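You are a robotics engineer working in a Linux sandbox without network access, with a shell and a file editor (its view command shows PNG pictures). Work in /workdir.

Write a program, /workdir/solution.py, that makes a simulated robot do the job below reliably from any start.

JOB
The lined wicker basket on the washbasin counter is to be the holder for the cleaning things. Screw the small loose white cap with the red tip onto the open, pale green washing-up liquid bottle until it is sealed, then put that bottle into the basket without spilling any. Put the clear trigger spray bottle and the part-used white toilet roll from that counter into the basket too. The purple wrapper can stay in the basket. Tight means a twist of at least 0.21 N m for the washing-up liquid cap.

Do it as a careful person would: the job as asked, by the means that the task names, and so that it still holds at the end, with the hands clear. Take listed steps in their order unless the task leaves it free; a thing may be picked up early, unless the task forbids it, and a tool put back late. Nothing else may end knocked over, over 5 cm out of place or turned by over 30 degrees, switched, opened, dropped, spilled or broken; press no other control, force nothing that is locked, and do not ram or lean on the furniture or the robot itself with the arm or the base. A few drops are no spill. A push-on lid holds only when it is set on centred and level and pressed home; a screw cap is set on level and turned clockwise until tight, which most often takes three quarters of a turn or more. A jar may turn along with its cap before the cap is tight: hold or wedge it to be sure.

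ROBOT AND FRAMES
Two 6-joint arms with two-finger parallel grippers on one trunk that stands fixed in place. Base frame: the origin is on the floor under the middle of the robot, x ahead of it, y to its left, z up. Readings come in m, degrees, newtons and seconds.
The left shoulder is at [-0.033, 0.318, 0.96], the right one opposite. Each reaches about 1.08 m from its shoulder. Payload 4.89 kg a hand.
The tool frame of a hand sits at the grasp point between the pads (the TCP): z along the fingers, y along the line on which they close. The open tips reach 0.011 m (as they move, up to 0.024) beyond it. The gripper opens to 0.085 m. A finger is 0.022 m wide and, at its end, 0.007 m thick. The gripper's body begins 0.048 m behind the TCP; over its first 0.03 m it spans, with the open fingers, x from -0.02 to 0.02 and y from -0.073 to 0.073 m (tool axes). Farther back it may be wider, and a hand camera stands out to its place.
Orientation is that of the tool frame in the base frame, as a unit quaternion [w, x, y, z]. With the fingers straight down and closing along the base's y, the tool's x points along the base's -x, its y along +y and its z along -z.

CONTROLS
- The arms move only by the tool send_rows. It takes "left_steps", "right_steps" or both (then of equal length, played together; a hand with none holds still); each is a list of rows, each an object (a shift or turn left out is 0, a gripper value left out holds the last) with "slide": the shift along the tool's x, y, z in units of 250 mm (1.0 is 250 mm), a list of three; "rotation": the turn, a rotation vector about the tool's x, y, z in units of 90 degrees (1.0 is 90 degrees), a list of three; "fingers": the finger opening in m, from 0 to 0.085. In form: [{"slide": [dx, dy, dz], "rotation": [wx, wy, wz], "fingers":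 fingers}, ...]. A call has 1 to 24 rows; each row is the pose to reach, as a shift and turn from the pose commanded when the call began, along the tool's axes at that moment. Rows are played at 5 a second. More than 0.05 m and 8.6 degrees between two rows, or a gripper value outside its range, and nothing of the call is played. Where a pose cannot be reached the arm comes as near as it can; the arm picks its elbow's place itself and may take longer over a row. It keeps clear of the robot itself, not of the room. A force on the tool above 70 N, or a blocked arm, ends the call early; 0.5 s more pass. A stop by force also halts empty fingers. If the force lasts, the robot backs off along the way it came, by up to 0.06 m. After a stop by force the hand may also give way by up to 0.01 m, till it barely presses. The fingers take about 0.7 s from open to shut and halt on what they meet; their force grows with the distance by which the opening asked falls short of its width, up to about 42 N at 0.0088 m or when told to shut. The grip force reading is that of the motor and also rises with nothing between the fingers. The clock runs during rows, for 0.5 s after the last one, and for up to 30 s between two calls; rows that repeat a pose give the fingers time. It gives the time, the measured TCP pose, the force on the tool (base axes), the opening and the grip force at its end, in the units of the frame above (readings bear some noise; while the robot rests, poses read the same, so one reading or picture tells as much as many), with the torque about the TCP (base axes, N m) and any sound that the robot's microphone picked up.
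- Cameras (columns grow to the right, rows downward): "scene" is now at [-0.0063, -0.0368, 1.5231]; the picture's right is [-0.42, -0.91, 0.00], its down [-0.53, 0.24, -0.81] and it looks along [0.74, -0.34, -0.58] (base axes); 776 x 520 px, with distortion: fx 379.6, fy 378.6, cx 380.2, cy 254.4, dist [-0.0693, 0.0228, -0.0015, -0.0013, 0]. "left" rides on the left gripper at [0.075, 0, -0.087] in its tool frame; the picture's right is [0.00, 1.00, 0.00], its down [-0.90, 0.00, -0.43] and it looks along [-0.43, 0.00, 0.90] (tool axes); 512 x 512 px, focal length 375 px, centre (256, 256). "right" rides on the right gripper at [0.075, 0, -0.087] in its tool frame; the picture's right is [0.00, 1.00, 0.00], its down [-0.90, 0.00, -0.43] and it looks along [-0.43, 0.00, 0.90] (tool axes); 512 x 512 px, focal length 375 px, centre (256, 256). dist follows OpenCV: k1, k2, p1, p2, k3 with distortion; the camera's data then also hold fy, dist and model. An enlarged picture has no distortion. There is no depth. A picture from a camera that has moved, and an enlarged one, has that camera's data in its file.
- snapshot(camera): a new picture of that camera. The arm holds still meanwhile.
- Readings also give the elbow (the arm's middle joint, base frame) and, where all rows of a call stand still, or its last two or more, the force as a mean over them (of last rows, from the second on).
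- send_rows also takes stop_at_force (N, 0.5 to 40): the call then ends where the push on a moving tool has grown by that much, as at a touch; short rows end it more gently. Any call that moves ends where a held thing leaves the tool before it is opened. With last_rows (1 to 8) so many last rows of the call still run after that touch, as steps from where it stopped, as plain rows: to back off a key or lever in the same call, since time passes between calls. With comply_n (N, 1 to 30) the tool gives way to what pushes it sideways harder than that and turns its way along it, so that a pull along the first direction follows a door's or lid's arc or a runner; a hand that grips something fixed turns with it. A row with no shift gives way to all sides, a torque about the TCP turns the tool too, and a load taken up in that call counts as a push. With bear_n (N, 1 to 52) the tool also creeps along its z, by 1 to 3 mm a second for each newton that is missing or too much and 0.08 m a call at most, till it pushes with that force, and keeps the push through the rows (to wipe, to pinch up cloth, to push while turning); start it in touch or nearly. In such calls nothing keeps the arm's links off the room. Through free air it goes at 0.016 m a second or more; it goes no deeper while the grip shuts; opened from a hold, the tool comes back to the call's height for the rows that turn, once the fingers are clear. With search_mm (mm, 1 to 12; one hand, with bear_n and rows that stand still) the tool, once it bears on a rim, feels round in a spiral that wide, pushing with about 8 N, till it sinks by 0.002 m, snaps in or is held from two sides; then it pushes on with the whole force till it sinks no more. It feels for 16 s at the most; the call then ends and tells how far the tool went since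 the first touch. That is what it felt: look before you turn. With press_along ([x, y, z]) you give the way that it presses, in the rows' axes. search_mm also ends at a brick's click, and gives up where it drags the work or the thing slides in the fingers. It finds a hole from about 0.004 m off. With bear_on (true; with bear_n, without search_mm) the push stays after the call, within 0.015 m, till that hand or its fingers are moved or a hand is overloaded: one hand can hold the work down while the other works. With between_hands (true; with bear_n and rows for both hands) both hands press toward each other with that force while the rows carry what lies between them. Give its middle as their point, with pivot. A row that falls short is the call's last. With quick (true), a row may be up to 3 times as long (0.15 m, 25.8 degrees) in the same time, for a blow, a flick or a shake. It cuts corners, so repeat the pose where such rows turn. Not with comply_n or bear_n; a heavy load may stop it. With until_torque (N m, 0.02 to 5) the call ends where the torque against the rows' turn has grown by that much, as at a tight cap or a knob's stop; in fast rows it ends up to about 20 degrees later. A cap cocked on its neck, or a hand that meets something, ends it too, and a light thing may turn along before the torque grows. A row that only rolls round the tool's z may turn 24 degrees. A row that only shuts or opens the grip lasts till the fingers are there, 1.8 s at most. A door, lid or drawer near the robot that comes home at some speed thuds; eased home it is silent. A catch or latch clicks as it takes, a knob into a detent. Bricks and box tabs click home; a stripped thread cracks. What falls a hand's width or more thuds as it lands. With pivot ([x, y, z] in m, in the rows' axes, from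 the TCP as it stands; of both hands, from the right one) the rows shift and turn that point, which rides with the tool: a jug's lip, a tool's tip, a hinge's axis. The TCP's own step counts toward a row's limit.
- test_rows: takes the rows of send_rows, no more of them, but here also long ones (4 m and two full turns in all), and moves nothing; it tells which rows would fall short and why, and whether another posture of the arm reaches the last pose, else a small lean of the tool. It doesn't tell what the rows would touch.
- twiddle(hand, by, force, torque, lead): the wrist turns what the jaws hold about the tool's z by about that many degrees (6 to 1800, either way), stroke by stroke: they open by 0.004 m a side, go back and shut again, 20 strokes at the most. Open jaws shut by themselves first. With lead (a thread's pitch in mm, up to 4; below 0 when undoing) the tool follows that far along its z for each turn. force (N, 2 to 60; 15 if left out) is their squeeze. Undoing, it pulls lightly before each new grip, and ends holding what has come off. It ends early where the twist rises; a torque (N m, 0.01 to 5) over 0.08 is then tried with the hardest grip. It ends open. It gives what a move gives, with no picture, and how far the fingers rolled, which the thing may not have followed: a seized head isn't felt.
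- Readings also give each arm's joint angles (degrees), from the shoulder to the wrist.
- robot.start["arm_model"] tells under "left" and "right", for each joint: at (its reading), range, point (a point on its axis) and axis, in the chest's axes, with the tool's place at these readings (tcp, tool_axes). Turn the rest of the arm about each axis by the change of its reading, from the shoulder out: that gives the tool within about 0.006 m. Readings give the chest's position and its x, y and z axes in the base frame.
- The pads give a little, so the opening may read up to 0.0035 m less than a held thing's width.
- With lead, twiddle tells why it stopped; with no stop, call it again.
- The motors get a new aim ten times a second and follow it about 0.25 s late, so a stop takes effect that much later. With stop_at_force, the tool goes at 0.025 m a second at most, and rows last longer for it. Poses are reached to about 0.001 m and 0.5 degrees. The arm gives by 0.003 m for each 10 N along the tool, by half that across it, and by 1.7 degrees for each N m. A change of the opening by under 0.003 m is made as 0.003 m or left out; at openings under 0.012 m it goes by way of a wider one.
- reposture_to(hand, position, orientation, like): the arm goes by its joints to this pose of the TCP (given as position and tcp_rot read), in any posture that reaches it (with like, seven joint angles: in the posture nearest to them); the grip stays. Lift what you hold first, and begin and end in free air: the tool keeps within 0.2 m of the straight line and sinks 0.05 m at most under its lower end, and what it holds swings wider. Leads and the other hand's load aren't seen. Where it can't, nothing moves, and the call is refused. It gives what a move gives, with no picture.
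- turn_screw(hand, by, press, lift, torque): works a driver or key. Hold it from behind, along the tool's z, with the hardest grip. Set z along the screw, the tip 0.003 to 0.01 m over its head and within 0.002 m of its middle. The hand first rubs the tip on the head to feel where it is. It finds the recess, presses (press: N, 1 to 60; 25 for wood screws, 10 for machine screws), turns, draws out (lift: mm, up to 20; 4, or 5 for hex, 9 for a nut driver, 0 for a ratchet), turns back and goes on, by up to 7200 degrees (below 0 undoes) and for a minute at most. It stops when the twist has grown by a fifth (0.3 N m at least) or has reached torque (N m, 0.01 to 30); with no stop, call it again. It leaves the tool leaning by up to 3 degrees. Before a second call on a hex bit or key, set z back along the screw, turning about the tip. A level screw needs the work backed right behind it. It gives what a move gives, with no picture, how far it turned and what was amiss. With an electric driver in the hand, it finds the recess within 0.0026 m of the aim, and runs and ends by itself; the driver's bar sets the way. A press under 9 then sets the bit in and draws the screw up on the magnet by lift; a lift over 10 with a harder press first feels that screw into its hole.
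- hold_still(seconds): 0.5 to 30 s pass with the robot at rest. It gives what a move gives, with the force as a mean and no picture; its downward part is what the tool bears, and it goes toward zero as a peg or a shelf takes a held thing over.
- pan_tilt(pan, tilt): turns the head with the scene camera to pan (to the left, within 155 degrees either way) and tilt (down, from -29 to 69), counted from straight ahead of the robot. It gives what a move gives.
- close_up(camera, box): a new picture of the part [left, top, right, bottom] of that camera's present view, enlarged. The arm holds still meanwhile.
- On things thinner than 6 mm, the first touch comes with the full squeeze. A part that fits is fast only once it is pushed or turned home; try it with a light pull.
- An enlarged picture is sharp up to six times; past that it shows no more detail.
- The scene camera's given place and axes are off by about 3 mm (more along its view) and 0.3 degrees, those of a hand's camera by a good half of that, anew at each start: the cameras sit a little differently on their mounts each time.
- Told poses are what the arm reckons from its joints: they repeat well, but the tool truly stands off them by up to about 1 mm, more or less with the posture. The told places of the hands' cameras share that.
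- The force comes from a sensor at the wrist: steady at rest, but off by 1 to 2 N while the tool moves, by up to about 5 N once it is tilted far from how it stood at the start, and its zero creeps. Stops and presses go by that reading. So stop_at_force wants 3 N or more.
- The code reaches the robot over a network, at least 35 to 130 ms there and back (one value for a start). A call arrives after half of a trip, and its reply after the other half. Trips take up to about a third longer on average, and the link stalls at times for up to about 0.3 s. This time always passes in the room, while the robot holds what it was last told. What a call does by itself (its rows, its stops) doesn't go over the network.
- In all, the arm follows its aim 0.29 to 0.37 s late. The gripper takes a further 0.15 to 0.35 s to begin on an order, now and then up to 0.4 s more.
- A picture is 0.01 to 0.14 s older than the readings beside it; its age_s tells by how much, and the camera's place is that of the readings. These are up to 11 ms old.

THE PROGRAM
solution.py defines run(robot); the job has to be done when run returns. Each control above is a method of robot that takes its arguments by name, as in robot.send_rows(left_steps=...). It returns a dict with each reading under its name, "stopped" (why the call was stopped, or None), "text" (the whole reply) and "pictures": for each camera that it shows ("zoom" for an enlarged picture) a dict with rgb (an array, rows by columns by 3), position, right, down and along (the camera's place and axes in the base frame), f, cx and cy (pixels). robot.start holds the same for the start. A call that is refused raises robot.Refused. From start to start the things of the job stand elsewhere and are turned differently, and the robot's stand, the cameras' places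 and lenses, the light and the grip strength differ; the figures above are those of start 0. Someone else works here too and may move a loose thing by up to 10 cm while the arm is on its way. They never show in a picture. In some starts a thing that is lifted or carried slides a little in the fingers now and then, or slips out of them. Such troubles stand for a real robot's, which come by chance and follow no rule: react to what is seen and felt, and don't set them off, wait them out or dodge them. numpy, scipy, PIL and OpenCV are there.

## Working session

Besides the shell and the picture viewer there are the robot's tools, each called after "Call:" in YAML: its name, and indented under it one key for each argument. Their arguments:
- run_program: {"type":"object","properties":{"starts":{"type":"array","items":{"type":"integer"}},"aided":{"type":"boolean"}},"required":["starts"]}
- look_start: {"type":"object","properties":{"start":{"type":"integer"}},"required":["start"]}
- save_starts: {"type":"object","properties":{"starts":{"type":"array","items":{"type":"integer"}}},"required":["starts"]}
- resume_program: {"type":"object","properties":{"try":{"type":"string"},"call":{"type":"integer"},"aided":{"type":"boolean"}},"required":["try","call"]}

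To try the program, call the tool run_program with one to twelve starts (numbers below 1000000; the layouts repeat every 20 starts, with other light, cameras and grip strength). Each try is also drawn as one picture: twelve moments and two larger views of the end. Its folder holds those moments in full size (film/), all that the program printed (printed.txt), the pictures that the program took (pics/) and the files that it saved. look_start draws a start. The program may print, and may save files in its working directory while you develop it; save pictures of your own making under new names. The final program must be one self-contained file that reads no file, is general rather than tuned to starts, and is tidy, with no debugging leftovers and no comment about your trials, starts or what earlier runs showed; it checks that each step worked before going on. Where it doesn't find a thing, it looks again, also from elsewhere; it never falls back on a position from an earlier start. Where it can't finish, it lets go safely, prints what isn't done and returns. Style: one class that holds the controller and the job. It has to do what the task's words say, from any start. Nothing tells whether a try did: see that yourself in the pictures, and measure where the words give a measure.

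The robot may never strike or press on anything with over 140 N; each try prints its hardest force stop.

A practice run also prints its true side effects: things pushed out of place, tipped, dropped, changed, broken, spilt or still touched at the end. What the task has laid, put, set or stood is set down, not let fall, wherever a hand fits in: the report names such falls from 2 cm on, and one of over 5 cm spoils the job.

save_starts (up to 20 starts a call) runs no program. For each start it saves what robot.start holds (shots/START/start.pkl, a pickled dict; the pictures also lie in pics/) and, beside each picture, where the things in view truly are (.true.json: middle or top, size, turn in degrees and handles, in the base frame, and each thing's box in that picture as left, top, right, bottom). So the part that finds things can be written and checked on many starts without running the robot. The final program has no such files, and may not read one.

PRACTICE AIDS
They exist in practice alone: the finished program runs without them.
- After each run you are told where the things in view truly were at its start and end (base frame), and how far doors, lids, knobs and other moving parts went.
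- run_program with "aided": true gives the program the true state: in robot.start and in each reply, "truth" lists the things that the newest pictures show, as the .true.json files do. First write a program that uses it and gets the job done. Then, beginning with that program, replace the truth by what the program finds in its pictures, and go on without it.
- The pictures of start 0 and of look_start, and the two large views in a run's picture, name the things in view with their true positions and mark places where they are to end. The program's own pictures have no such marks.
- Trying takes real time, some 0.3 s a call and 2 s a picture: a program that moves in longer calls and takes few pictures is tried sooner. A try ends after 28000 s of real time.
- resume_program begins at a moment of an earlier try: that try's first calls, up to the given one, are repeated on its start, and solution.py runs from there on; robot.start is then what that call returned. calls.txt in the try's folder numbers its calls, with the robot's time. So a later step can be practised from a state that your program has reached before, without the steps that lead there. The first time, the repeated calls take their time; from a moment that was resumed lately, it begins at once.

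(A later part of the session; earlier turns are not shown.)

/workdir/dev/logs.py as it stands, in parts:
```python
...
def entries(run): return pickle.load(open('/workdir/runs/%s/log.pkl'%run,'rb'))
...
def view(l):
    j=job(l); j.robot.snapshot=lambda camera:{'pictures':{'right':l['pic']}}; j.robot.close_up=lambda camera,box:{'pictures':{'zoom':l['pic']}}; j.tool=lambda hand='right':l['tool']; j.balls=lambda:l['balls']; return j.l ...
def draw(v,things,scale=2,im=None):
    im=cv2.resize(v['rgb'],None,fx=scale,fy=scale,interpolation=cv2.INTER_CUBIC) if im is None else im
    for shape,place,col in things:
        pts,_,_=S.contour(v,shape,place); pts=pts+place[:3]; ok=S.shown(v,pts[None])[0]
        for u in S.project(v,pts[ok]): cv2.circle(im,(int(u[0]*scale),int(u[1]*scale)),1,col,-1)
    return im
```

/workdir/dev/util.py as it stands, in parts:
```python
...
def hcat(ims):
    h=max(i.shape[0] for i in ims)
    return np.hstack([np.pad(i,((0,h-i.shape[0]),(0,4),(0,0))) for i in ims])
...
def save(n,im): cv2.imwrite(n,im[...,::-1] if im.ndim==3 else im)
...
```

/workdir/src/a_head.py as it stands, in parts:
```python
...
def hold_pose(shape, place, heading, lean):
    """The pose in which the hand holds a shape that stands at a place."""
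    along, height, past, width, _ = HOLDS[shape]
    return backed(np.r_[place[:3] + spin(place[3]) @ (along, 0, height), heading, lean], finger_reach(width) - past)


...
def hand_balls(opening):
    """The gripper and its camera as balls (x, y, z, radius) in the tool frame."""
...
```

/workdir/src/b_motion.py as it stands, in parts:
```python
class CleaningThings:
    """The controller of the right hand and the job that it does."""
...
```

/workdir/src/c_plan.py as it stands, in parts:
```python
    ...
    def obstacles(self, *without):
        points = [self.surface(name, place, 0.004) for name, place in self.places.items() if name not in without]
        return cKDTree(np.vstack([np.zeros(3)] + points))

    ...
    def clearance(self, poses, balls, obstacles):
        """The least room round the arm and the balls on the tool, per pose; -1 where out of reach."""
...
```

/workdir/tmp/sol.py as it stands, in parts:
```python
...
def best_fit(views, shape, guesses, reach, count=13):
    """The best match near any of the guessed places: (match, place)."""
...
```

```bash
cd /workdir; cat src/d_see.py src/e_job.py; cat src/z_dev.py; cat dev/build.sh
```

```text
    # ------------------------------------------------------------------ seeing

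    def look(self, camera="right"):
        """A view from the right hand or an enlarged one from the head, less what the arm and its load hide."""
        if camera == "right":
            picture = self.robot.snapshot(camera=camera)["pictures"][camera]
        else:
            picture = self.robot.close_up(camera=camera, box=HEAD_BOX)["pictures"]["zoom"]
        (position, axes), balls = self.tool(), self.balls()
        centres, radii, _ = arm_balls(self.pose()[None])
        return screened(make_view(picture), np.column_stack([np.vstack([balls[:, :3] @ axes.T + position, centres[0]]),
                                                             np.r_[balls[:, 3].clip(0.006), radii] + 0.002]))

    def behind(self, views, names):
        """The views less what some things hide."""
        for name in names:
            points = self.surface(name, self.places[name], 0.005, CLEAR_UP_TO.get(name, 0))
            balls = np.column_stack([points, np.full(len(points), 0.005)])
            views = [screened(view, balls, "red" in MARKS[self.shape(name)]) for view in views]
        return views

    def in_basket(self, points):
        basket = self.places["basket"]
        return (np.abs((points - basket[:3]) @ spin(basket[3]))[..., :2] < (0.1, 0.08)).all(-1)

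    def make_out(self, views):
        """Finds the things in the views, on the counter or in the basket; tells which are missing."""
        spots, missing = SPOTS.copy(), []
        for name in ("basket", "roll", "bottle", "spray", "cap")[:4 if self.capped else 5]:
            match, place = find(views, self.shape(name), spots)
            self.note(name, match, place)  # DEV
            if match < LEAST_MATCH[self.shape(name)]:
                missing.append(name)
                continue
            self.places[name] = place
            views = self.behind(views, [name])
            if name == "basket":
                place[3] = wrap(place[3], 180)
                spots[self.in_basket(spots), 2] += BASKET_FLOOR
        return missing

    def survey(self):
        """Looks at the counter from several sides, and from more if something is missing."""
        views = []
        for poses in VIEWPOINTS:
            for pose in poses:
                self.travel(np.array(pose, float))
                views.append(self.look())
            missing = self.make_out(views)
            if not missing:
                break
        if set(missing) - self.stowed:
            raise RuntimeError(f"the {' and the '.join(missing)} cannot be seen")
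        self.stowed = {name for name in STOWAGE if self.in_basket(self.places[name][:3])}

    def confirm(self, name):
        """Checks from close by that a thing still stands where it was seen; tells by how much that was off."""
        before = self.places[name]
        views = self.behind([self.look()], set(self.places) - {name, *(self.held or ())[:1]})
        match, place = best_fit(views, self.shape(name), [before], 0.008, 33)
        self.note(name, match, place)  # DEV
        if match < LEAST_MATCH[self.shape(name)]:
            raise RuntimeError(f"the {name} is no longer where it was")
        self.places[name] = place
        return np.r_[place[:3] - before[:3], 0, 0]

    def confirm_basket(self):
        """Checks from the head that the basket has stayed in its place."""
        match, place = find([self.look("scene")], "basket", SPOTS)
        self.note("basket", match, place)  # DEV
        if match > LEAST_MATCH["basket"] and np.linalg.norm(place[:3] - self.places["basket"][:3]) > 0.02:
            self.places["basket"] = place
            raise RuntimeError("the basket is no longer where it was")

    def note(self, *a):  # DEV
        pass  # DEV

    # ------------------------------------------------------------------ handling

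    def take(self, name, grasp):
        """Takes hold of a thing where it stands."""
        width, opening = HOLDS[self.shape(name)][3:]
        self.grip(opening)
        self.travel(backed(grasp, STAND_OFF))
        grasp = grasp + self.confirm(name)
        self.move(backed(grasp, STAND_OFF - 0.005))
        if self.feel(grasp, 5):
            self.move(backed(grasp, STAND_OFF))
            raise RuntimeError(f"the fingers met something on their way onto the {name}")
        if not self.grip(width - SQUEEZE[self.shape(name)]) or self.state["right_grip_width"] > width + 0.005:
            self.grip(opening)
            self.move(backed(grasp, STAND_OFF))
            raise RuntimeError(f"the fingers missed the {name}")
        self.held = name, self.pose()
        print("  took", name, self.state["time"], self.state["right_grip_width"], self.state["right_grasp_force"], self.state["right_ft_force"])  # DEV

    def check_held(self):
        if not self.gripping():
            name, self.held = self.held[0], None
            raise RuntimeError(f"the {name} has slipped out of the fingers")

    def let_go(self):
        """Opens the fingers round the thing that has been set down and notes where it is now."""
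        name, grasp = self.held
        pose, place = self.pose(), self.places[name]
        turn = pose[3] - grasp[3]
        self.places[name] = np.r_[pose[:3] + spin(turn) @ (place[:3] - grasp[:3]), place[3] + turn]
        self.grip(HOLDS[self.shape(name)][3] + RELEASE)
        self.held = None

    def put_back(self):
        """Sets what the hand holds down where it was taken."""
        name, grasp = self.held
        self.check_held()
        self.travel(grasp + LIFT * UP)
        self.feel(grasp - 0.004 * UP, 3, 0.003)
        self.let_go()
        self.move(backed(self.pose(), STAND_OFF))

    def slide(self, name, grasp, way):
        """Moves a thing just above the counter along a way."""
        self.take(name, grasp)
        way = way + (self.held[1] - grasp)
        for corner in way:
            self.move(corner, 0.008)
            self.check_held()
        self.feel(way[-1] - (SKIM + 0.003) * UP, 3, 0.002)
        self.let_go()
        self.grip(HOLDS[self.shape(name)][4])
        self.move(backed(self.pose(), STAND_OFF))

    def make_room(self, name, ready):
        """Slides a thing to where ready() holds; or else first one that is in the way of that."""
        def plans(least):
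            yield self.rearrangement(name, ready, least)
            for other in ("spray", "roll", "bottle"):
                if other != name and other not in self.stowed:
                    place = self.places.pop(other)
                    in_the_way = opens_up(least)
                    self.places[other] = place
                    if in_the_way:
                        yield self.rearrangement(other, lambda: spares_cap() and opens_up(least), least)

        def opens_up(least):
            return ready() or self.rearrangement(name, ready, least)

        def spares_cap():
            return self.capped or name == "cap" or self.cap_grasp() is not None

        plan = next(filter(None, itertools.chain(plans(0.008), plans(0.003))), None)
        if plan is None:
            raise RuntimeError(f"the hand has no room at the {name}")
        self.slide(*plan)

    # ------------------------------------------------------------------ the job

    def set_cap_on(self, heading):
        """Takes the cap and lowers it onto the neck, trying round about while it lands on the rim."""
        self.take("cap", self.cap_grasp())
        self.move(self.pose() + 0.03 * UP)
        height = self.held[1][2] - COUNTER
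        over = np.r_[self.places["bottle"][:2], COUNTER + height + NECK_TOP, heading, 0]
        self.travel(over + 0.055 * UP)
        self.check_held()
        over += self.confirm("bottle")
        self.move(over + 0.005 * UP)
        for tap in range(80):
            aim = over + 0.00075 * np.sqrt(tap) * np.r_[spin(137.5 * tap)[:, 0], 0, 0]
            self.play([self.pose() + 0.003 * UP, aim + 0.003 * UP] if tap else [aim + 0.003 * UP])
            if not self.feel(aim - (NECK_TOP - CAP_SET + 0.005) * UP, 3, 0.002):
                break
            self.check_held()
            if self.pose()[2] < over[2] - 0.004:
                print("  taps", tap + 1, (self.pose() - over)[:3].round(4), self.pose())  # DEV
                self.places["bottle"][:2] = self.pose()[:2]
                del self.places["cap"]
                self.capped, self.held = True, None
                return
        self.move(self.pose() + 0.03 * UP)
        raise RuntimeError("the cap did not go onto the neck")

    def bear(self, press, turns=(0, 0, 0), **options):
        """Presses on the cap and turns it clockwise through the given angles; tells what stopped that."""
        pose = self.pose()
        return self.play([np.r_[pose[:3], pose[3] - turn, 0] for turn in turns], bear_n=press, **options)

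    def screw_down(self, first, last):
        """Turns the cap in strokes between two headings until it begins to bite or the bottle to walk.
        The press on the cap keeps the bottle from turning along."""
        start = self.places["bottle"].copy()
        for turned in range(0, 480, first - last):
            self.grip(REGRIP)
            foot = max(CAP_SET - 0.003 * turned / 360, CAP_HOME)
            self.move(hold_pose("cap", self.places["bottle"] + (0, 0, foot, 0), first, 0))
            on_cap = self.grip(0) and abs(self.state["right_grip_width"] - HOLDS["cap"][3]) < 0.004
            if not on_cap:
                break
            self.bear(16)
            bites = self.bear(16, np.arange(5, first - last + 1, 5), until_torque=0.09)
            print("  stroke", round(turned + first - self.pose()[3]), self.pose().round(4), bool(bites), self.state["right_grasp_force"])  # DEV
            self.bear(1, (0,) * 5)
            self.places["bottle"][:2] = self.pose()[:2]
            if bites or np.linalg.norm(self.places["bottle"] - start) > 0.006:
                break
        self.grip(HOLDS["capped bottle"][4])
        self.move(backed(self.pose(), STAND_OFF))
        if not on_cap:
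            raise RuntimeError("the cap is not between the fingers")
        self.run_down = True

    def screw_on(self):
        if not self.capped and self.cap_grasp() is None:
            return self.make_room("cap", lambda: self.cap_grasp() is not None)
        arc = self.screwing_arc()
        print("  arc", arc)  # DEV
        if arc is None:
            return self.make_room("bottle", lambda: self.screwing_arc(0.01))
        if not self.capped:
            self.set_cap_on(arc[0])
        else:
            self.grip(REGRIP)
            self.travel(hold_pose("cap", self.places["bottle"] + (0, 0, CAP_SET + STAND_OFF, 0), arc[0], 0))
            self.confirm("bottle")
        self.screw_down(*arc)

    def twists(self):
        """What each wrist feels about the upright through the meeting place."""
        return np.array([self.state[hand + "_moment"][2] + np.cross(self.tool(hand)[0] - MEETING[:3],
                         self.state[hand + "_ft_force"])[2] for hand in ("right", "left")])

    def tighten(self):
        """Gives the body of the bottle to the left hand and twists the cap tight with the right."""
        place, grasp = self.places["bottle"], self.held[1]
        yaw = MEETING[3] + 180 * (abs(wrap(grasp[3] - place[3] + MEETING[3] - 20)) > 90)
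        stroke = carried(place, grasp, [np.r_[MEETING[:3], yaw - turn] for turn in range(0, 46, 3)])
        body = np.r_[MEETING + (0, 0, 0.075, 0), 90]
        self.travel(stroke[0])
        self.check_held()
        self.move(backed(body, 0.1), hand="left")
        zero = np.mean([self.call("hold_still", seconds=0.5) and self.twists() for _ in range(3)], 0)
        print("  zero", zero, self.state["right_ft_force"], self.state["left_ft_force"], self.pose(), self.pose("left"))  # DEV
        if self.feel(backed(body, 0.004), 5, hand="left") or not self.grip(0.041, "left"):
            raise RuntimeError("the left hand did not get hold of the bottle")
        print("  left", self.state["left_grip_width"], self.state["left_grasp_force"], self.twists() - zero, self.state["right_ft_force"], self.state["left_ft_force"])  # DEV
        for pose in itertools.islice(itertools.cycle(stroke), 1, 150):
            if np.array_equal(pose, stroke[0]):
                self.grip(REGRIP)
                self.move(pose)
                self.grip(0)
            self.play([pose] * 2)
            self.check_held()
            twist = np.abs(self.twists() - zero)
            print("   twist", (self.twists() - zero).round(3), self.pose()[3].round(1), self.state["right_ft_force"], self.state["left_grip_width"])  # DEV
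            if twist.mean() > TWIST and twist.min() > 0.8 * TWIST:
                self.sealed = True
                break
        place[3] += stroke[0, 3] - self.pose()[3]
        self.park()
        if not self.sealed:
            raise RuntimeError("the cap does not get tight")

    def park(self):
        """Takes the left hand off the bottle, if it is there, and out of the way."""
        if self.pose("left")[4] > 80:
            self.grip(0.085, "left")
            self.move(backed(self.pose("left"), 0.1), hand="left")
        if np.linalg.norm(self.pose("left")[:3] - PARKED[:3]) > 0.01:
            self.move(PARKED, hand="left")

    def stow(self, name):
        grasp = self.stow_grasp(name)
        print("  grasp", name, grasp)  # DEV
        if grasp is None:
            return self.make_room(name, lambda: len(self.grasps(name, (10, 30))[0]) and self.stow_grasp(name) is not None)
        self.take(name, grasp)
        self.move(self.pose() + LIFT * UP, 0.008)
        print("  lifted", self.state["right_grip_width"], self.state["right_grasp_force"], self.state["right_ft_force"])  # DEV
        self.check_held()
        if name == "bottle" and not self.sealed:
            self.tighten()
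        goal, room = self.delivery(name, self.held[1], self.berths(name), self.obstacles(name))
        print("  goal", round(room, 4), goal)  # DEV
        self.travel(goal + OVER_RIM * UP)
        self.check_held()
        self.confirm_basket()
        self.feel(goal - (0 if name == "roll" else 0.006) * UP, 5)
        print("  down", self.pose() - goal, self.state["right_ft_force"], self.state["right_grip_width"])  # DEV
        self.check_held()
        if self.pose()[2] > goal[2] + 0.018:
            self.move(goal + OVER_RIM * UP, 0.012)
            raise RuntimeError(f"the {name} was held up on its way into the basket")
        self.let_go()
        self.stowed.add(name)
        self.move(self.pose() + 0.06 * UP, 0.008)

    def undone(self):
        steps = [] if self.sealed else ["the cap is not screwed tight"]
        return steps + [f"the {name} is not in the basket" for name in STOWAGE if name not in self.stowed]

    def run(self):
        self.call("pan_tilt", pan=-17, tilt=38)
        troubles = 0
        for _ in range(30):
            try:
                self.park()
                if self.held:
                    self.put_back()
                self.survey()
                if not self.undone() or troubles > 5:
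                    break
                if not self.run_down:
                    self.screw_on()
                else:
                    self.stow(next(name for name in STOWAGE if name not in self.stowed))
            except (RuntimeError, self.robot.Refused) as trouble:
                print("Trouble:", trouble, self.state["time"], self.pose().round(3))
                troubles += 1
                if troubles > 8:
                    break
        print("Not done: " + "; ".join(self.undone()) if self.undone() else "Done.")


def run(robot):
    CleaningThings(robot).run()


import pickle, time
np.set_printoptions(precision=4, suppress=True, linewidth=200)
KEYS = dict(bottle='liquid bottle', spray='glass cleaner', roll='part-used', basket='wicker')


class Dev(CleaningThings):
    def __init__(self, robot):
        super().__init__(robot)
        self.log, self.true, self.tag = [], {}, None
        self.aided = bool(robot.start.get('truth'))
        outer = self

        class Proxy:
            def __getattr__(_, k):
                return getattr(robot, k)

            def close_up(_, camera, box):
                return _.keep(robot.close_up(camera=camera, box=box), 'zoom')

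            def snapshot(_, camera):
                return _.keep(robot.snapshot(camera=camera), camera)

            def keep(_, r, camera):
                outer.learn(r.get('truth') or [])
                outer.log.append(dict(tag=outer.tag, pic=r['pictures'][camera], truth=r.get('truth'), true=dict(outer.true),
                                      tool=outer.tool(), pose=outer.pose(), balls=outer.balls(), places={k: v.copy() for k, v in outer.places.items()},
                                      held=outer.held, capped=outer.capped, stowed=set(outer.stowed), time=outer.state['time']))
                return r
        self.robot = Proxy()

    def learn(self, T):
        for k, v in KEYS.items():
            for t in T:
                if v in t['name'] and 'foot_top_z' in t:
                    new = np.array([*t['centre'][:2], t['foot_top_z'][0], wrap(t['yaw'], 180) if k == 'basket' else t['yaw']], float)
                    if t['tilt'] > 3: print('  TILT', k, t['tilt'], t['centre'], self.state['time'])
                    self.true[k] = new
                    break

    def note(self, name, match, place):
        t = self.true.get(name)
        e = '' if t is None else ' err %.1f %.1f y%.0f' % (*(1000 * (place - t)[:2]), wrap(place[3] - t[3], SEARCH[self.shape(name)][0]))
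        print('   %s %s m%.2f %s%s' % (self.tag, name, match, place[:2].round(3), e))

    def survey(self):
        self.tag = 'survey%d' % len(self.log)
        try:
            super().survey()
        except RuntimeError as e:
            if not (self.aided and ORACLE): raise
            print('VISION', e)
        if self.aided and ORACLE:
            for k, t in self.true.items():
                if k not in self.places or np.linalg.norm((self.places[k] - t)[:2]) > .008 or abs(wrap(self.places[k][3] - t[3], SEARCH[self.shape(k)][0])) > 25:
                    print('OVERRIDE', k)
                    self.places[k] = t.copy()

    def confirm_basket(self):
        self.tag = 'head'
        super().confirm_basket()

    def confirm(self, name):
        self.tag = 'confirm:' + name
        before = self.places[name].copy()
        try:
            shift = super().confirm(name)
        except RuntimeError as e:
            if not (self.aided and ORACLE) or np.linalg.norm((self.true.get(name, before) - before)[:2]) > .01: raise
            print('VISION', e)
            return np.zeros(5)
        if self.aided and ORACLE and name in self.true and np.linalg.norm((self.true[name] - self.places[name])[:2]) > .005:
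            print('OVERRIDE', name, self.true[name] - before)
            self.places[name] = before
            if np.linalg.norm((self.true[name] - before)[:2]) > .01: raise RuntimeError('moved')
            return np.zeros(5)
        return shift


def run(robot):
    import builtins, io
    out, real = open('full.txt', 'w'), builtins.print
    def both(*a, **k):
        real(*a, **k, file=out)
        if str(a[0]).strip().startswith(('Trouble', 'OVERRIDE', 'VISION', 'TILT', 'Done', 'Not done', 'taps')): real(*a, **k)
    globals()['print'] = both
    job = Dev(robot)
    try:
        job.run()
    finally:
        out.close()
        pickle.dump(job.log, open('log.pkl', 'wb'))
#!/bin/sh
# build.sh oracle|dev|real [out]
cd /workdir
O=${2:-solution.py}
cat src/a_head.py src/a2_vision.py src/b_motion.py src/c_plan.py src/d_see.py src/e_job.py > $O
case $1 in
 oracle) cat src/z_dev.py >> $O; echo "ORACLE = True" >> $O;;
 dev) cat src/z_dev.py >> $O; echo "ORACLE = False" >> $O;;
 real) grep -v '# DEV$' $O > $O.t; mv $O.t $O;;
esac
```

```bash
cd /workdir; cat runs/022_start200/full.txt | cut -c1-200 | head -150
```

```text
   survey0 basket m0.48 [ 0.708 -0.227] err 0.5 -0.8 y0
   survey0 roll m0.78 [ 0.667 -0.371] err -0.5 0.8 y0
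   survey0 bottle m0.42 [ 0.815 -0.376] err -1.0 1.3 y-5
   survey0 spray m0.44 [ 0.766 -0.479] err -1.5 2.2 y1
   survey0 cap m0.40 [ 0.62  -0.479]
  arc (np.int64(50), np.int64(-40))
   confirm:cap cap m0.46 [ 0.62 -0.48]
  took cap 42.4 0.0248 23.0 [-0.3, -0.1, 0.3]
   confirm:bottle bottle m0.34 [ 0.816 -0.377] err 0.0 0.3 y-5
  taps 3 [ 0.0003 -0.0008 -0.0099] [ 0.8163 -0.3775  1.0572 49.7984  0.1039]
  stroke 90 [  0.8165  -0.3766   1.0555 -39.8781  -0.0391] False 23.0
  stroke 180 [  0.8169  -0.3772   1.054  -40.1327   0.3623] False 22.8
  stroke 258 [  0.8168  -0.3776   1.0544 -27.5448   0.3886] True 22.4
   survey8 basket m0.48 [ 0.707 -0.227] err 0.2 -1.1 y0
   survey8 roll m0.76 [ 0.667 -0.371] err -0.5 0.8 y0
   survey8 bottle m0.50 [ 0.817 -0.377] err -1.5 1.5 y-4
   survey8 spray m0.45 [ 0.767 -0.479] err -1.2 2.2 y1
  grasp bottle [ 0.8106 -0.3775  1.0527  0.     20.    ]
   confirm:bottle bottle m0.54 [ 0.818 -0.378] err 0.0 0.5 y-4
  took bottle 146.8 0.0248 23.2 [0.9, -0.5, 0.8]
  lifted 0.0248 22.3 [0.7, -0.7, -2.7]
  zero [-0.0347 -0.6191] [-0.7, -1.0, -1.9] [2.6, 0.3, 0.3] [ 0.5907 -0.3654  1.2951 97.532  20.4819] [  0.5193  -0.2894   1.1647 -45.0026  89.8812]
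  left 0.045 14.7 [-0.0095  0.2207] [-0.6, -1.4, -2.1] [2.4, 0.5, 0.2]
   twist [0.113 0.143] 94.7 [-0.2, -1.0, -2.4] 0.0443
   twist [0.212 0.048] 91.9 [1.3, -0.2, -0.9] 0.044
   twist [0.269 0.028] 88.7 [2.6, -1.5, -2.3] 0.044
   twist [ 0.321 -0.057] 85.5 [1.2, -1.5, -2.3] 0.044
   twist [ 0.368 -0.065] 82.2 [2.4, -1.9, -2.0] 0.044
   twist [ 0.404 -0.049] 79.8 [1.6, -0.4, -1.3] 0.044
   twist [ 0.444 -0.124] 76.6 [1.5, -1.0, -2.3] 0.044
   twist [ 0.475 -0.153] 73.7 [1.7, -1.4, -2.7] 0.044
   twist [ 0.464 -0.104] 70.7 [1.2, -1.6, -2.7] 0.044
   twist [ 0.548 -0.194] 67.8 [2.1, -1.2, -3.4] 0.044
   twist [ 0.477 -0.218] 64.2 [-0.1, -1.0, -2.4] 0.044
   twist [ 0.51  -0.201] 61.5 [0.2, -1.7, -2.1] 0.044
   twist [ 0.49  -0.169] 58.5 [0.4, -1.3, -1.8] 0.0443
   twist [ 0.471 -0.157] 55.4 [0.6, -0.9, -1.1] 0.044
   twist [ 0.57  -0.256] 52.9 [0.7, -0.8, -2.0] 0.044
  goal -1.0 [  0.7527  -0.184    1.064  -72.0985  20.1487]
Trouble: the hand was held up on its way (stopped in row 24 (right hand): the arm was blocked; the commanded pose is now the measured one) 203.7 [  0.745  -0.196   1.282 -65.436  19.887]
   survey15 basket m0.48 [ 0.707 -0.227] err 0.2 -1.1 y0
   survey15 roll m0.78 [ 0.667 -0.372] err -0.5 0.5 y0
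   survey15 bottle m0.52 [ 0.817 -0.377] err -0.8 1.0 y2
   survey15 spray m0.45 [ 0.767 -0.479] err -1.2 2.1 y1
  grasp bottle [  0.8114  -0.376    1.0527 -10.      20.    ]
   confirm:bottle bottle m0.57 [ 0.818 -0.377] err 0.2 0.5 y2
  took bottle 262.4 0.0248 23.0 [0.8, 0.1, 0.2]
  lifted 0.0248 22.6 [0.6, -0.6, -2.5]
  goal 0.0166 [ 0.7537 -0.1946  1.0642 77.5742 19.9001]
   head basket m0.29 [ 0.691 -0.252] err -16.3 -26.0 y-88
Trouble: the basket is no longer where it was 277.1 [ 0.754 -0.195  1.279 77.418 19.887]
Trouble: there is no clear way for the hand 277.1 [ 0.754 -0.195  1.279 77.418 19.887]
Trouble: there is no clear way for the hand 277.1 [ 0.754 -0.195  1.279 77.418 19.887]
Trouble: there is no clear way for the hand 277.1 [ 0.754 -0.195  1.279 77.418 19.887]
Trouble: there is no clear way for the hand 277.1 [ 0.754 -0.195  1.279 77.418 19.887]
Trouble: there is no clear way for the hand 277.1 [ 0.754 -0.195  1.279 77.418 19.887]
Trouble: there is no clear way for the hand 277.1 [ 0.754 -0.195  1.279 77.418 19.887]
Trouble: there is no clear way for the hand 277.1 [ 0.754 -0.195  1.279 77.418 19.887]
Not done: the bottle is not in the basket; the spray is not in the basket; the roll is not in the basket
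```

```bash
cd /workdir; cat runs/022_start205/full.txt | cut -c1-200 | head -120; cat dev/logs.py
```

```text
   survey0 basket m0.45 [ 0.707 -0.229] err 0.2 -2.6 y0
   survey0 roll m0.74 [ 0.626 -0.376] err 0.2 -1.5 y-0
   survey0 bottle m0.31 [ 0.815 -0.379] err -1.7 -2.0 y-5
   survey0 spray m0.27 [ 0.759 -0.446] err 1.0 -2.9 y1
   survey0 cap m0.39 [ 0.618 -0.482]
  arc (np.int64(110), np.int64(30))
   confirm:cap cap m0.43 [ 0.619 -0.481]
  took cap 42.8 0.0248 42.2 [0.1, 0.3, 1.0]
   confirm:bottle bottle m0.28 [ 0.818 -0.376] err 1.3 0.5 y-5
  taps 18 [-0.0031  0.0004 -0.0099] [  0.8152  -0.3761   1.0569 109.9504  -0.0561]
  stroke 80 [ 0.8152 -0.3762  1.0554 30.1284  0.2212] False 42.7
  stroke 160 [ 0.8154 -0.3763  1.0547 29.9074  0.1699] False 42.8
  stroke 240 [ 0.8151 -0.376   1.0539 30.0176  0.332 ] False 43.2
  stroke 246 [  0.8157  -0.3763   1.0541 103.647   -0.0901] True 42.4
   survey8 basket m0.46 [ 0.708 -0.229] err 0.8 -2.6 y0
   survey8 roll m0.75 [ 0.626 -0.376] err 0.0 -1.5 y0
   survey8 bottle m0.40 [ 0.815 -0.378] err -1.3 -2.0 y-5
   survey8 spray m0.24 [ 0.759 -0.446] err 1.3 -2.6 y1
  grasp bottle [  0.8109  -0.3735   1.0527 -50.      20.    ]
   confirm:bottle bottle m0.47 [ 0.815 -0.378] err -1.3 -2.0 y-5
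  took bottle 207.9 0.0248 43.1 [0.6, 0.4, 0.2]
  lifted 0.0248 43.2 [0.5, 0.2, -2.9]
  zero [ 0.0453 -0.1807] [0.7, 0.2, -2.2] [0.7, 0.6, -0.6] [ 0.5846 -0.3644  1.2953 36.2336 19.9249] [  0.5192  -0.2892   1.1649 -44.866   90.    ]
  left 0.0448 16.0 [-0.0096  0.098 ] [1.3, 0.0, -2.1] [0.1, 0.8, 0.3]
   twist [ 0.009 -0.023] 33.1 [1.8, 0.3, -2.0] 0.0439
   twist [ 0.147 -0.081] 30.2 [1.1, 0.3, -0.4] 0.0439
   twist [ 0.211 -0.151] 27.0 [2.1, -0.1, 0.4] 0.0439
   twist [ 0.215 -0.192] 24.1 [1.0, 0.5, -0.6] 0.0439
   twist [ 0.227 -0.193] 21.4 [1.3, 0.0, -1.1] 0.0439
   twist [ 0.294 -0.221] 17.9 [1.2, 0.5, -0.5] 0.0439
   twist [ 0.346 -0.252] 15.1 [1.0, 0.1, -0.4] 0.0439
   twist [ 0.358 -0.282] 12.2 [1.5, -0.1, -0.2] 0.0439
  goal 0.0183 [ 0.7512 -0.1964  1.0641 57.2443 19.7329]
   head basket m0.33 [ 0.674 -0.246] err -33.4 -20.0 y-90
Trouble: the basket is no longer where it was 257.4 [ 0.752 -0.197  1.279 57.033 20.054]
Trouble: there is no clear way for the hand 257.4 [ 0.752 -0.197  1.279 57.033 20.054]
Trouble: there is no clear way for the hand 257.4 [ 0.752 -0.197  1.279 57.033 20.054]
Trouble: there is no clear way for the hand 257.4 [ 0.752 -0.197  1.279 57.033 20.054]
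Trouble: there is no clear way for the hand 257.4 [ 0.752 -0.197  1.279 57.033 20.054]
Trouble: there is no clear way for the hand 257.4 [ 0.752 -0.197  1.279 57.033 20.054]
Trouble: there is no clear way for the hand 257.4 [ 0.752 -0.197  1.279 57.033 20.054]
Trouble: there is no clear way for the hand 257.4 [ 0.752 -0.197  1.279 57.033 20.054]
Trouble: there is no clear way for the hand 257.4 [ 0.752 -0.197  1.279 57.033 20.054]
Not done: the bottle is not in the basket; the spray is not in the basket; the roll is not in the basket
import sys,glob,pickle,numpy as np,cv2,itertools
sys.path.insert(0,'/workdir/dev'); sys.path.insert(0,'/workdir/tmp')
from util import hcat,vcat,save
import sol as S
def entries(run): return pickle.load(open('/workdir/runs/%s/log.pkl'%run,'rb'))
def groups(run):
    L=entries(run); out=[]
    for l in L:
        if out and l['tag'].startswith('survey') and out[-1][0]['tag']==l['tag']: out[-1].append(l)
        else: out.append([l])
    return out
def runs(pat): return [d.split('/')[-1] for d in sorted(glob.glob('/workdir/runs/'+pat))]
def job(l):
    class R: start={'right_grip_width':.085}
    j=S.CleaningThings(R); j.places={k:v.copy() for k,v in l['places'].items()}; j.capped=l['capped']; j.held=l['held']; j.stowed=set(l['stowed']); return j
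def view(l):
    j=job(l); j.robot.snapshot=lambda camera:{'pictures':{'right':l['pic']}}; j.robot.close_up=lambda camera,box:{'pictures':{'zoom':l['pic']}}; j.tool=lambda hand='right':l['tool']; j.balls=lambda:l['balls']; return j.look('scene' if l.get('tag')=='head' else 'right')
def draw(v,things,scale=2,im=None):
    im=cv2.resize(v['rgb'],None,fx=scale,fy=scale,interpolation=cv2.INTER_CUBIC) if im is None else im
    for shape,place,col in things:
        pts,_,_=S.contour(v,shape,place); pts=pts+place[:3]; ok=S.shown(v,pts[None])[0]
        for u in S.project(v,pts[ok]): cv2.circle(im,(int(u[0]*scale),int(u[1]*scale)),1,col,-1)
    return im
```

```bash
cd /workdir; dev/build.sh dev tmp/sol.py; cat > tmp/h.py <<'E'
import sys; sys.path.insert(0,'dev')
from logs import *
ims=[]
for r in ('022_start200','022_start205'):
    for l in entries(r):
        if l['tag']=='head':
            v=view(l); p=l['places']['basket']
            print(S.best_fit([v],'basket',[p],.008,9), [round(S.best_fit([v],'basket',[p+np.r_[d,0,0]],.008,9)[0],2) for d in ((.03,0),(-.03,0),(0,.03),(0,-.03),(-.05,-.05))])
            ims.append(draw(v,[('basket',p,(255,0,0))],1))
save('tmp/h.png',hcat(ims)) if True else 0
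E
python tmp/h.py; cat dev/util.py | head -30; ls runs/022_start200; tail -5 runs/022_start200/printed.txt
```

```text
(np.float64(0.3326440560627318), array([ 0.7132, -0.2291,  0.848 ,  0.    ])) [np.float64(0.17), np.float64(0.24), np.float64(0.13), np.float64(0.17), np.float64(0.11)]
(np.float64(0.33194482904591327), array([ 0.6998, -0.2226,  0.848 ,  0.    ])) [np.float64(0.2), np.float64(0.29), np.float64(0.13), np.float64(0.13), np.float64(0.13)]
import numpy as np, cv2, pickle, json, glob
def proj(pic,P):
    d=np.asarray(P,float)-pic['position']; z=d@np.asarray(pic['along'])
    x=(d@np.asarray(pic['right']))/z; y=(d@np.asarray(pic['down']))/z
    if 'dist' in pic:
        k1,k2,p1,p2,k3=pic['dist']; r=x*x+y*y; g=1+k1*r+k2*r*r+k3*r**3
        x,y=x*g+2*p1*x*y+p2*(r+2*x*x),y*g+p1*(r+2*y*y)+2*p2*x*y
    return np.stack([pic['cx']+pic['f']*x,pic['cy']+pic.get('fy',pic['f'])*y],-1)
def rect(pic,o,u,v,ur,vr,res=0.0005,grid=0.01):
    a=np.arange(ur[0],ur[1],res); b=np.arange(vr[1],vr[0],-res)
    P=np.asarray(o)+a[None,:,None]*np.asarray(u)+b[:,None,None]*np.asarray(v)
    m=(proj(pic,P)-0.5).astype(np.float32)
    im=cv2.remap(pic['rgb'],m[...,0],m[...,1],cv2.INTER_CUBIC)
    if grid:
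        ov=im.copy()
        for g in np.arange(np.ceil(ur[0]/grid),ur[1]/grid):
            x=int(round((g*grid-ur[0])/res)); cv2.line(ov,(x,0),(x,im.shape[0]),(0,0,255) if g%5==0 else (0,200,255),1)
        for g in np.arange(np.ceil(vr[0]/grid),vr[1]/grid):
            y=int(round((vr[1]-g*grid)/res)); cv2.line(ov,(0,y),(im.shape[1],y),(0,0,255) if g%5==0 else (0,200,255),1)
        im=cv2.addWeighted(im,0.7,ov,0.3,0)
        for g in np.arange(np.ceil(vr[0]/grid),vr[1]/grid):
            if g%2==0: cv2.putText(im,'%d'%round(g*grid*1000),(0,int(round((vr[1]-g*grid)/res))+4),0,0.4,(255,0,0),1)
        for g in np.arange(np.ceil(ur[0]/grid),ur[1]/grid):
            if g%5==0: cv2.putText(im,'%d'%round(g*grid*1000),(int(round((g*grid-ur[0])/res))-10,10),0,0.4,(255,0,0),1)
    return im
def side(pic,c,ur,vr,res=0.0005,yaw=None,z0=0.848,grid=0.01):
    o=np.array([c[0],c[1],z0])
    if yaw is None:
        d=o-pic['position']; yaw=np.degrees(np.arctan2(d[1],d[0]))-90
    u=np.array([np.cos(np.radians(yaw)),np.sin(np.radians(yaw)),0])
calls.txt
film
film.png
full.txt
log.pkl
pics
printed.txt
solution.py
Trouble: there is no clear way for the hand 277.1 [ 0.754 -0.195  1.279 77.418 19.887]
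Trouble: there is no clear way for the hand 277.1 [ 0.754 -0.195  1.279 77.418 19.887]
Trouble: there is no clear way for the hand 277.1 [ 0.754 -0.195  1.279 77.418 19.887]
Trouble: there is no clear way for the hand 277.1 [ 0.754 -0.195  1.279 77.418 19.887]
Not done: the bottle is not in the basket; the spray is not in the basket; the roll is not in the basket
```

```bash
cd /workdir; grep -n "def save" -A3 dev/util.py; ls tmp/h.png 2>/dev/null; sed -i "s#save('tmp/h.png',hcat(ims)) if True else 0#cv2.imwrite('tmp/h.png',cv2.cvtColor(hcat(ims),cv2.COLOR_RGB2BGR))#" tmp/h.py; python tmp/h.py >/dev/null
```

```text
38:def save(n,im): cv2.imwrite(n,im[...,::-1] if im.ndim==3 else im)
39-def load(d): return pickle.load(open(d+'/log.pkl','rb'))
tmp/h.png
```

View /workdir/tmp/h.png

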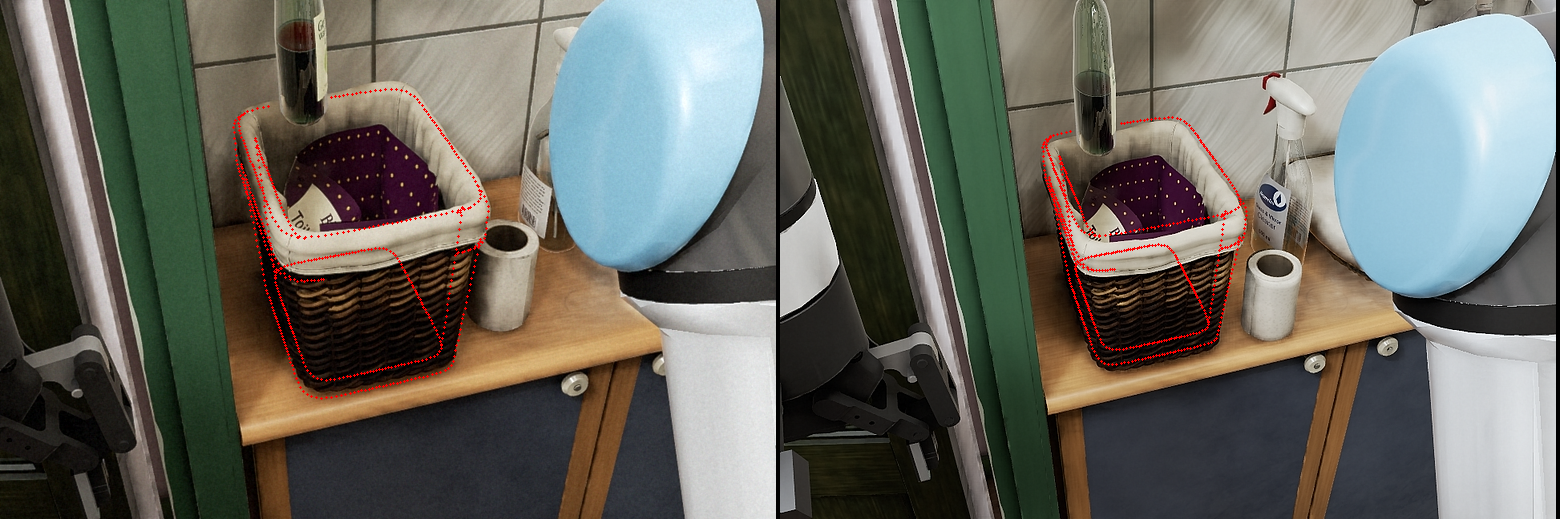

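```bash
cd /workdir; cat > tmp/m.py <<'E'
import sys; sys.path.insert(0,'tmp')
import numpy as np, sol as S
class R: start={'right_grip_width':.085}
j=S.CleaningThings(R); j.capped=True
for z in (1.09,1.12):
  print('z',z)
  for lean in (0,10,20,30,40,50):
    hs=np.arange(-170,171,10)
    P=np.array([S.hold_pose('capped bottle',np.array([.59,-.36,z,0]),h,lean) for h in hs])
    r=j.clearance(P,S.hand_balls(.025),j.obstacles())
    print(lean,''.join('#' if x>.015 else '+' if x>0 else '.' if x>-1 else ' ' for x in r))
print('  ',''.join('|' if h%90==0 else ' ' for h in hs))
E
python tmp/m.py; cat dev/fake.py dev/layouts.py | head -120
```

```text
z 1.09
0 #################################  
10 #################################  
20 #################################  
30   ###############################  
40     ###########################    
50      ##########################    
z 1.12
0 #################################  
10 #################################  
20  ################################  
30     ###########################    
40      #########################     
50       ########################     
           |        |        |        
"""kinematic stand-in for the robot, to try the planning offline"""
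import sys,time,numpy as np
sys.path.insert(0,'/workdir/dev'); sys.path.insert(0,'/workdir/tmp')
import sol_aided as S
from layouts import layout
np.set_printoptions(precision=3,suppress=True,linewidth=160)
class J(S.CleaningThings):
    def __init__(s,places):
        class R: start={'right_grip_width':.085,'right_grasp_force':0,'right_ft_force':0}
        super().__init__(R); s.places=places; s.p=np.array([0.55,-0.36,1.28,0,17.]); s.minroom=1; s.log=[]
    def pose(s,hand='right'): return s.p.copy()
    def move(s,g,step=0,hand='right'):
        if hand=='right': s.p=np.array(g,float)
    def play(s,poses,**k): s.p=np.array(poses[-1])
    def feel(s,g,f,step=0):
        s.p=np.array(g,float)
        if s.held and s.held[0]=='cap': s.p[2]+=.005; return True
        if s.held: s.p[2]+=.003 if f==3 else .006*(s.held[0]!='roll'); return True
        return False
    def grip(s,o):
        s.state['right_grip_width']=o; return o
    def take(s,name,grasp):
        hold=s.shape(name)
        s.grip(S.HOLDS[hold][4]); s.travel(S.backed(grasp,S.STAND_OFF)); s.p=grasp.copy(); s.grip(S.HOLDS[hold][3]); s.held=name,grasp.copy()
        s.log.append('%s h%d l%d r%.0f'%(hold,grasp[3],grasp[4],1000*s.grasp_room(name,grasp[None],s.obstacles(name))[0]))
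    def let_go(s):
        n=s.held[0]; super().let_go(); s.log[-1]+=' > h%d r%.0f'%(s.p[3],1000*s.clearance(s.p,s.balls(),s.obstacles(n))[0])
        if n not in s.stowed and not s.sealed: s.log[-1]+=' at %s'%s.places[n][:2]
    def survey(s): s.travel(np.array([0.55,-0.36,1.28,0,17.]))
    def screw(s,a,b):
        s.log.append('arc %d..%d'%(a,b)); s.sealed=True; s.grip(.04); s.p=S.backed(s.p,.05)
def places_of(n):
    T=layout(n); P={k:np.array([*t['centre'][:2],S.COUNTER,t['yaw']],float) for k,t in T.items() if k!='trigger'}
    P['basket'][3]=S.wrap(P['basket'][3],180); P['cap']=np.array([.62,-.48,S.COUNTER,0]); return P
def trial(P,tag):
    j=J(P); t=time.time(); out=[]
    S.print=lambda *a,**k: out.append(' '.join(map(str,a))) if 'Trouble' in str(a[0]) else None
    j.run(); print(tag,'%.0fs'%(time.time()-t),len(j.stowed),' | '.join(j.log),set(out) or '',flush=True)
if __name__=='__main__':
    for n in map(int,sys.argv[1:]): trial(places_of(n),n)
import json,glob,pickle,numpy as np
KEYS=dict(bottle='washing-up liquid bottle',spray='glass cleaner spray',roll='part-used toilet roll',basket='lined wicker basket',trigger='red spray trigger')
def layout(s):
    T={}
    for f in glob.glob(f'/workdir/shots/{s}/pics/*.true.json'):
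        for t in json.load(open(f))['things']: T[t['name']]=t
    return {k:T.get(v) for k,v in KEYS.items()}
if __name__=='__main__':
    for s in range(20):
        T=layout(s)
        o=''
        for k,t in T.items():
            o+=' | '+('%.3f %.3f %4.0f'%(t['centre'][0],t['centre'][1],t.get('yaw',0)) if t else ' '*17)
        print('%2d'%s,o)
```

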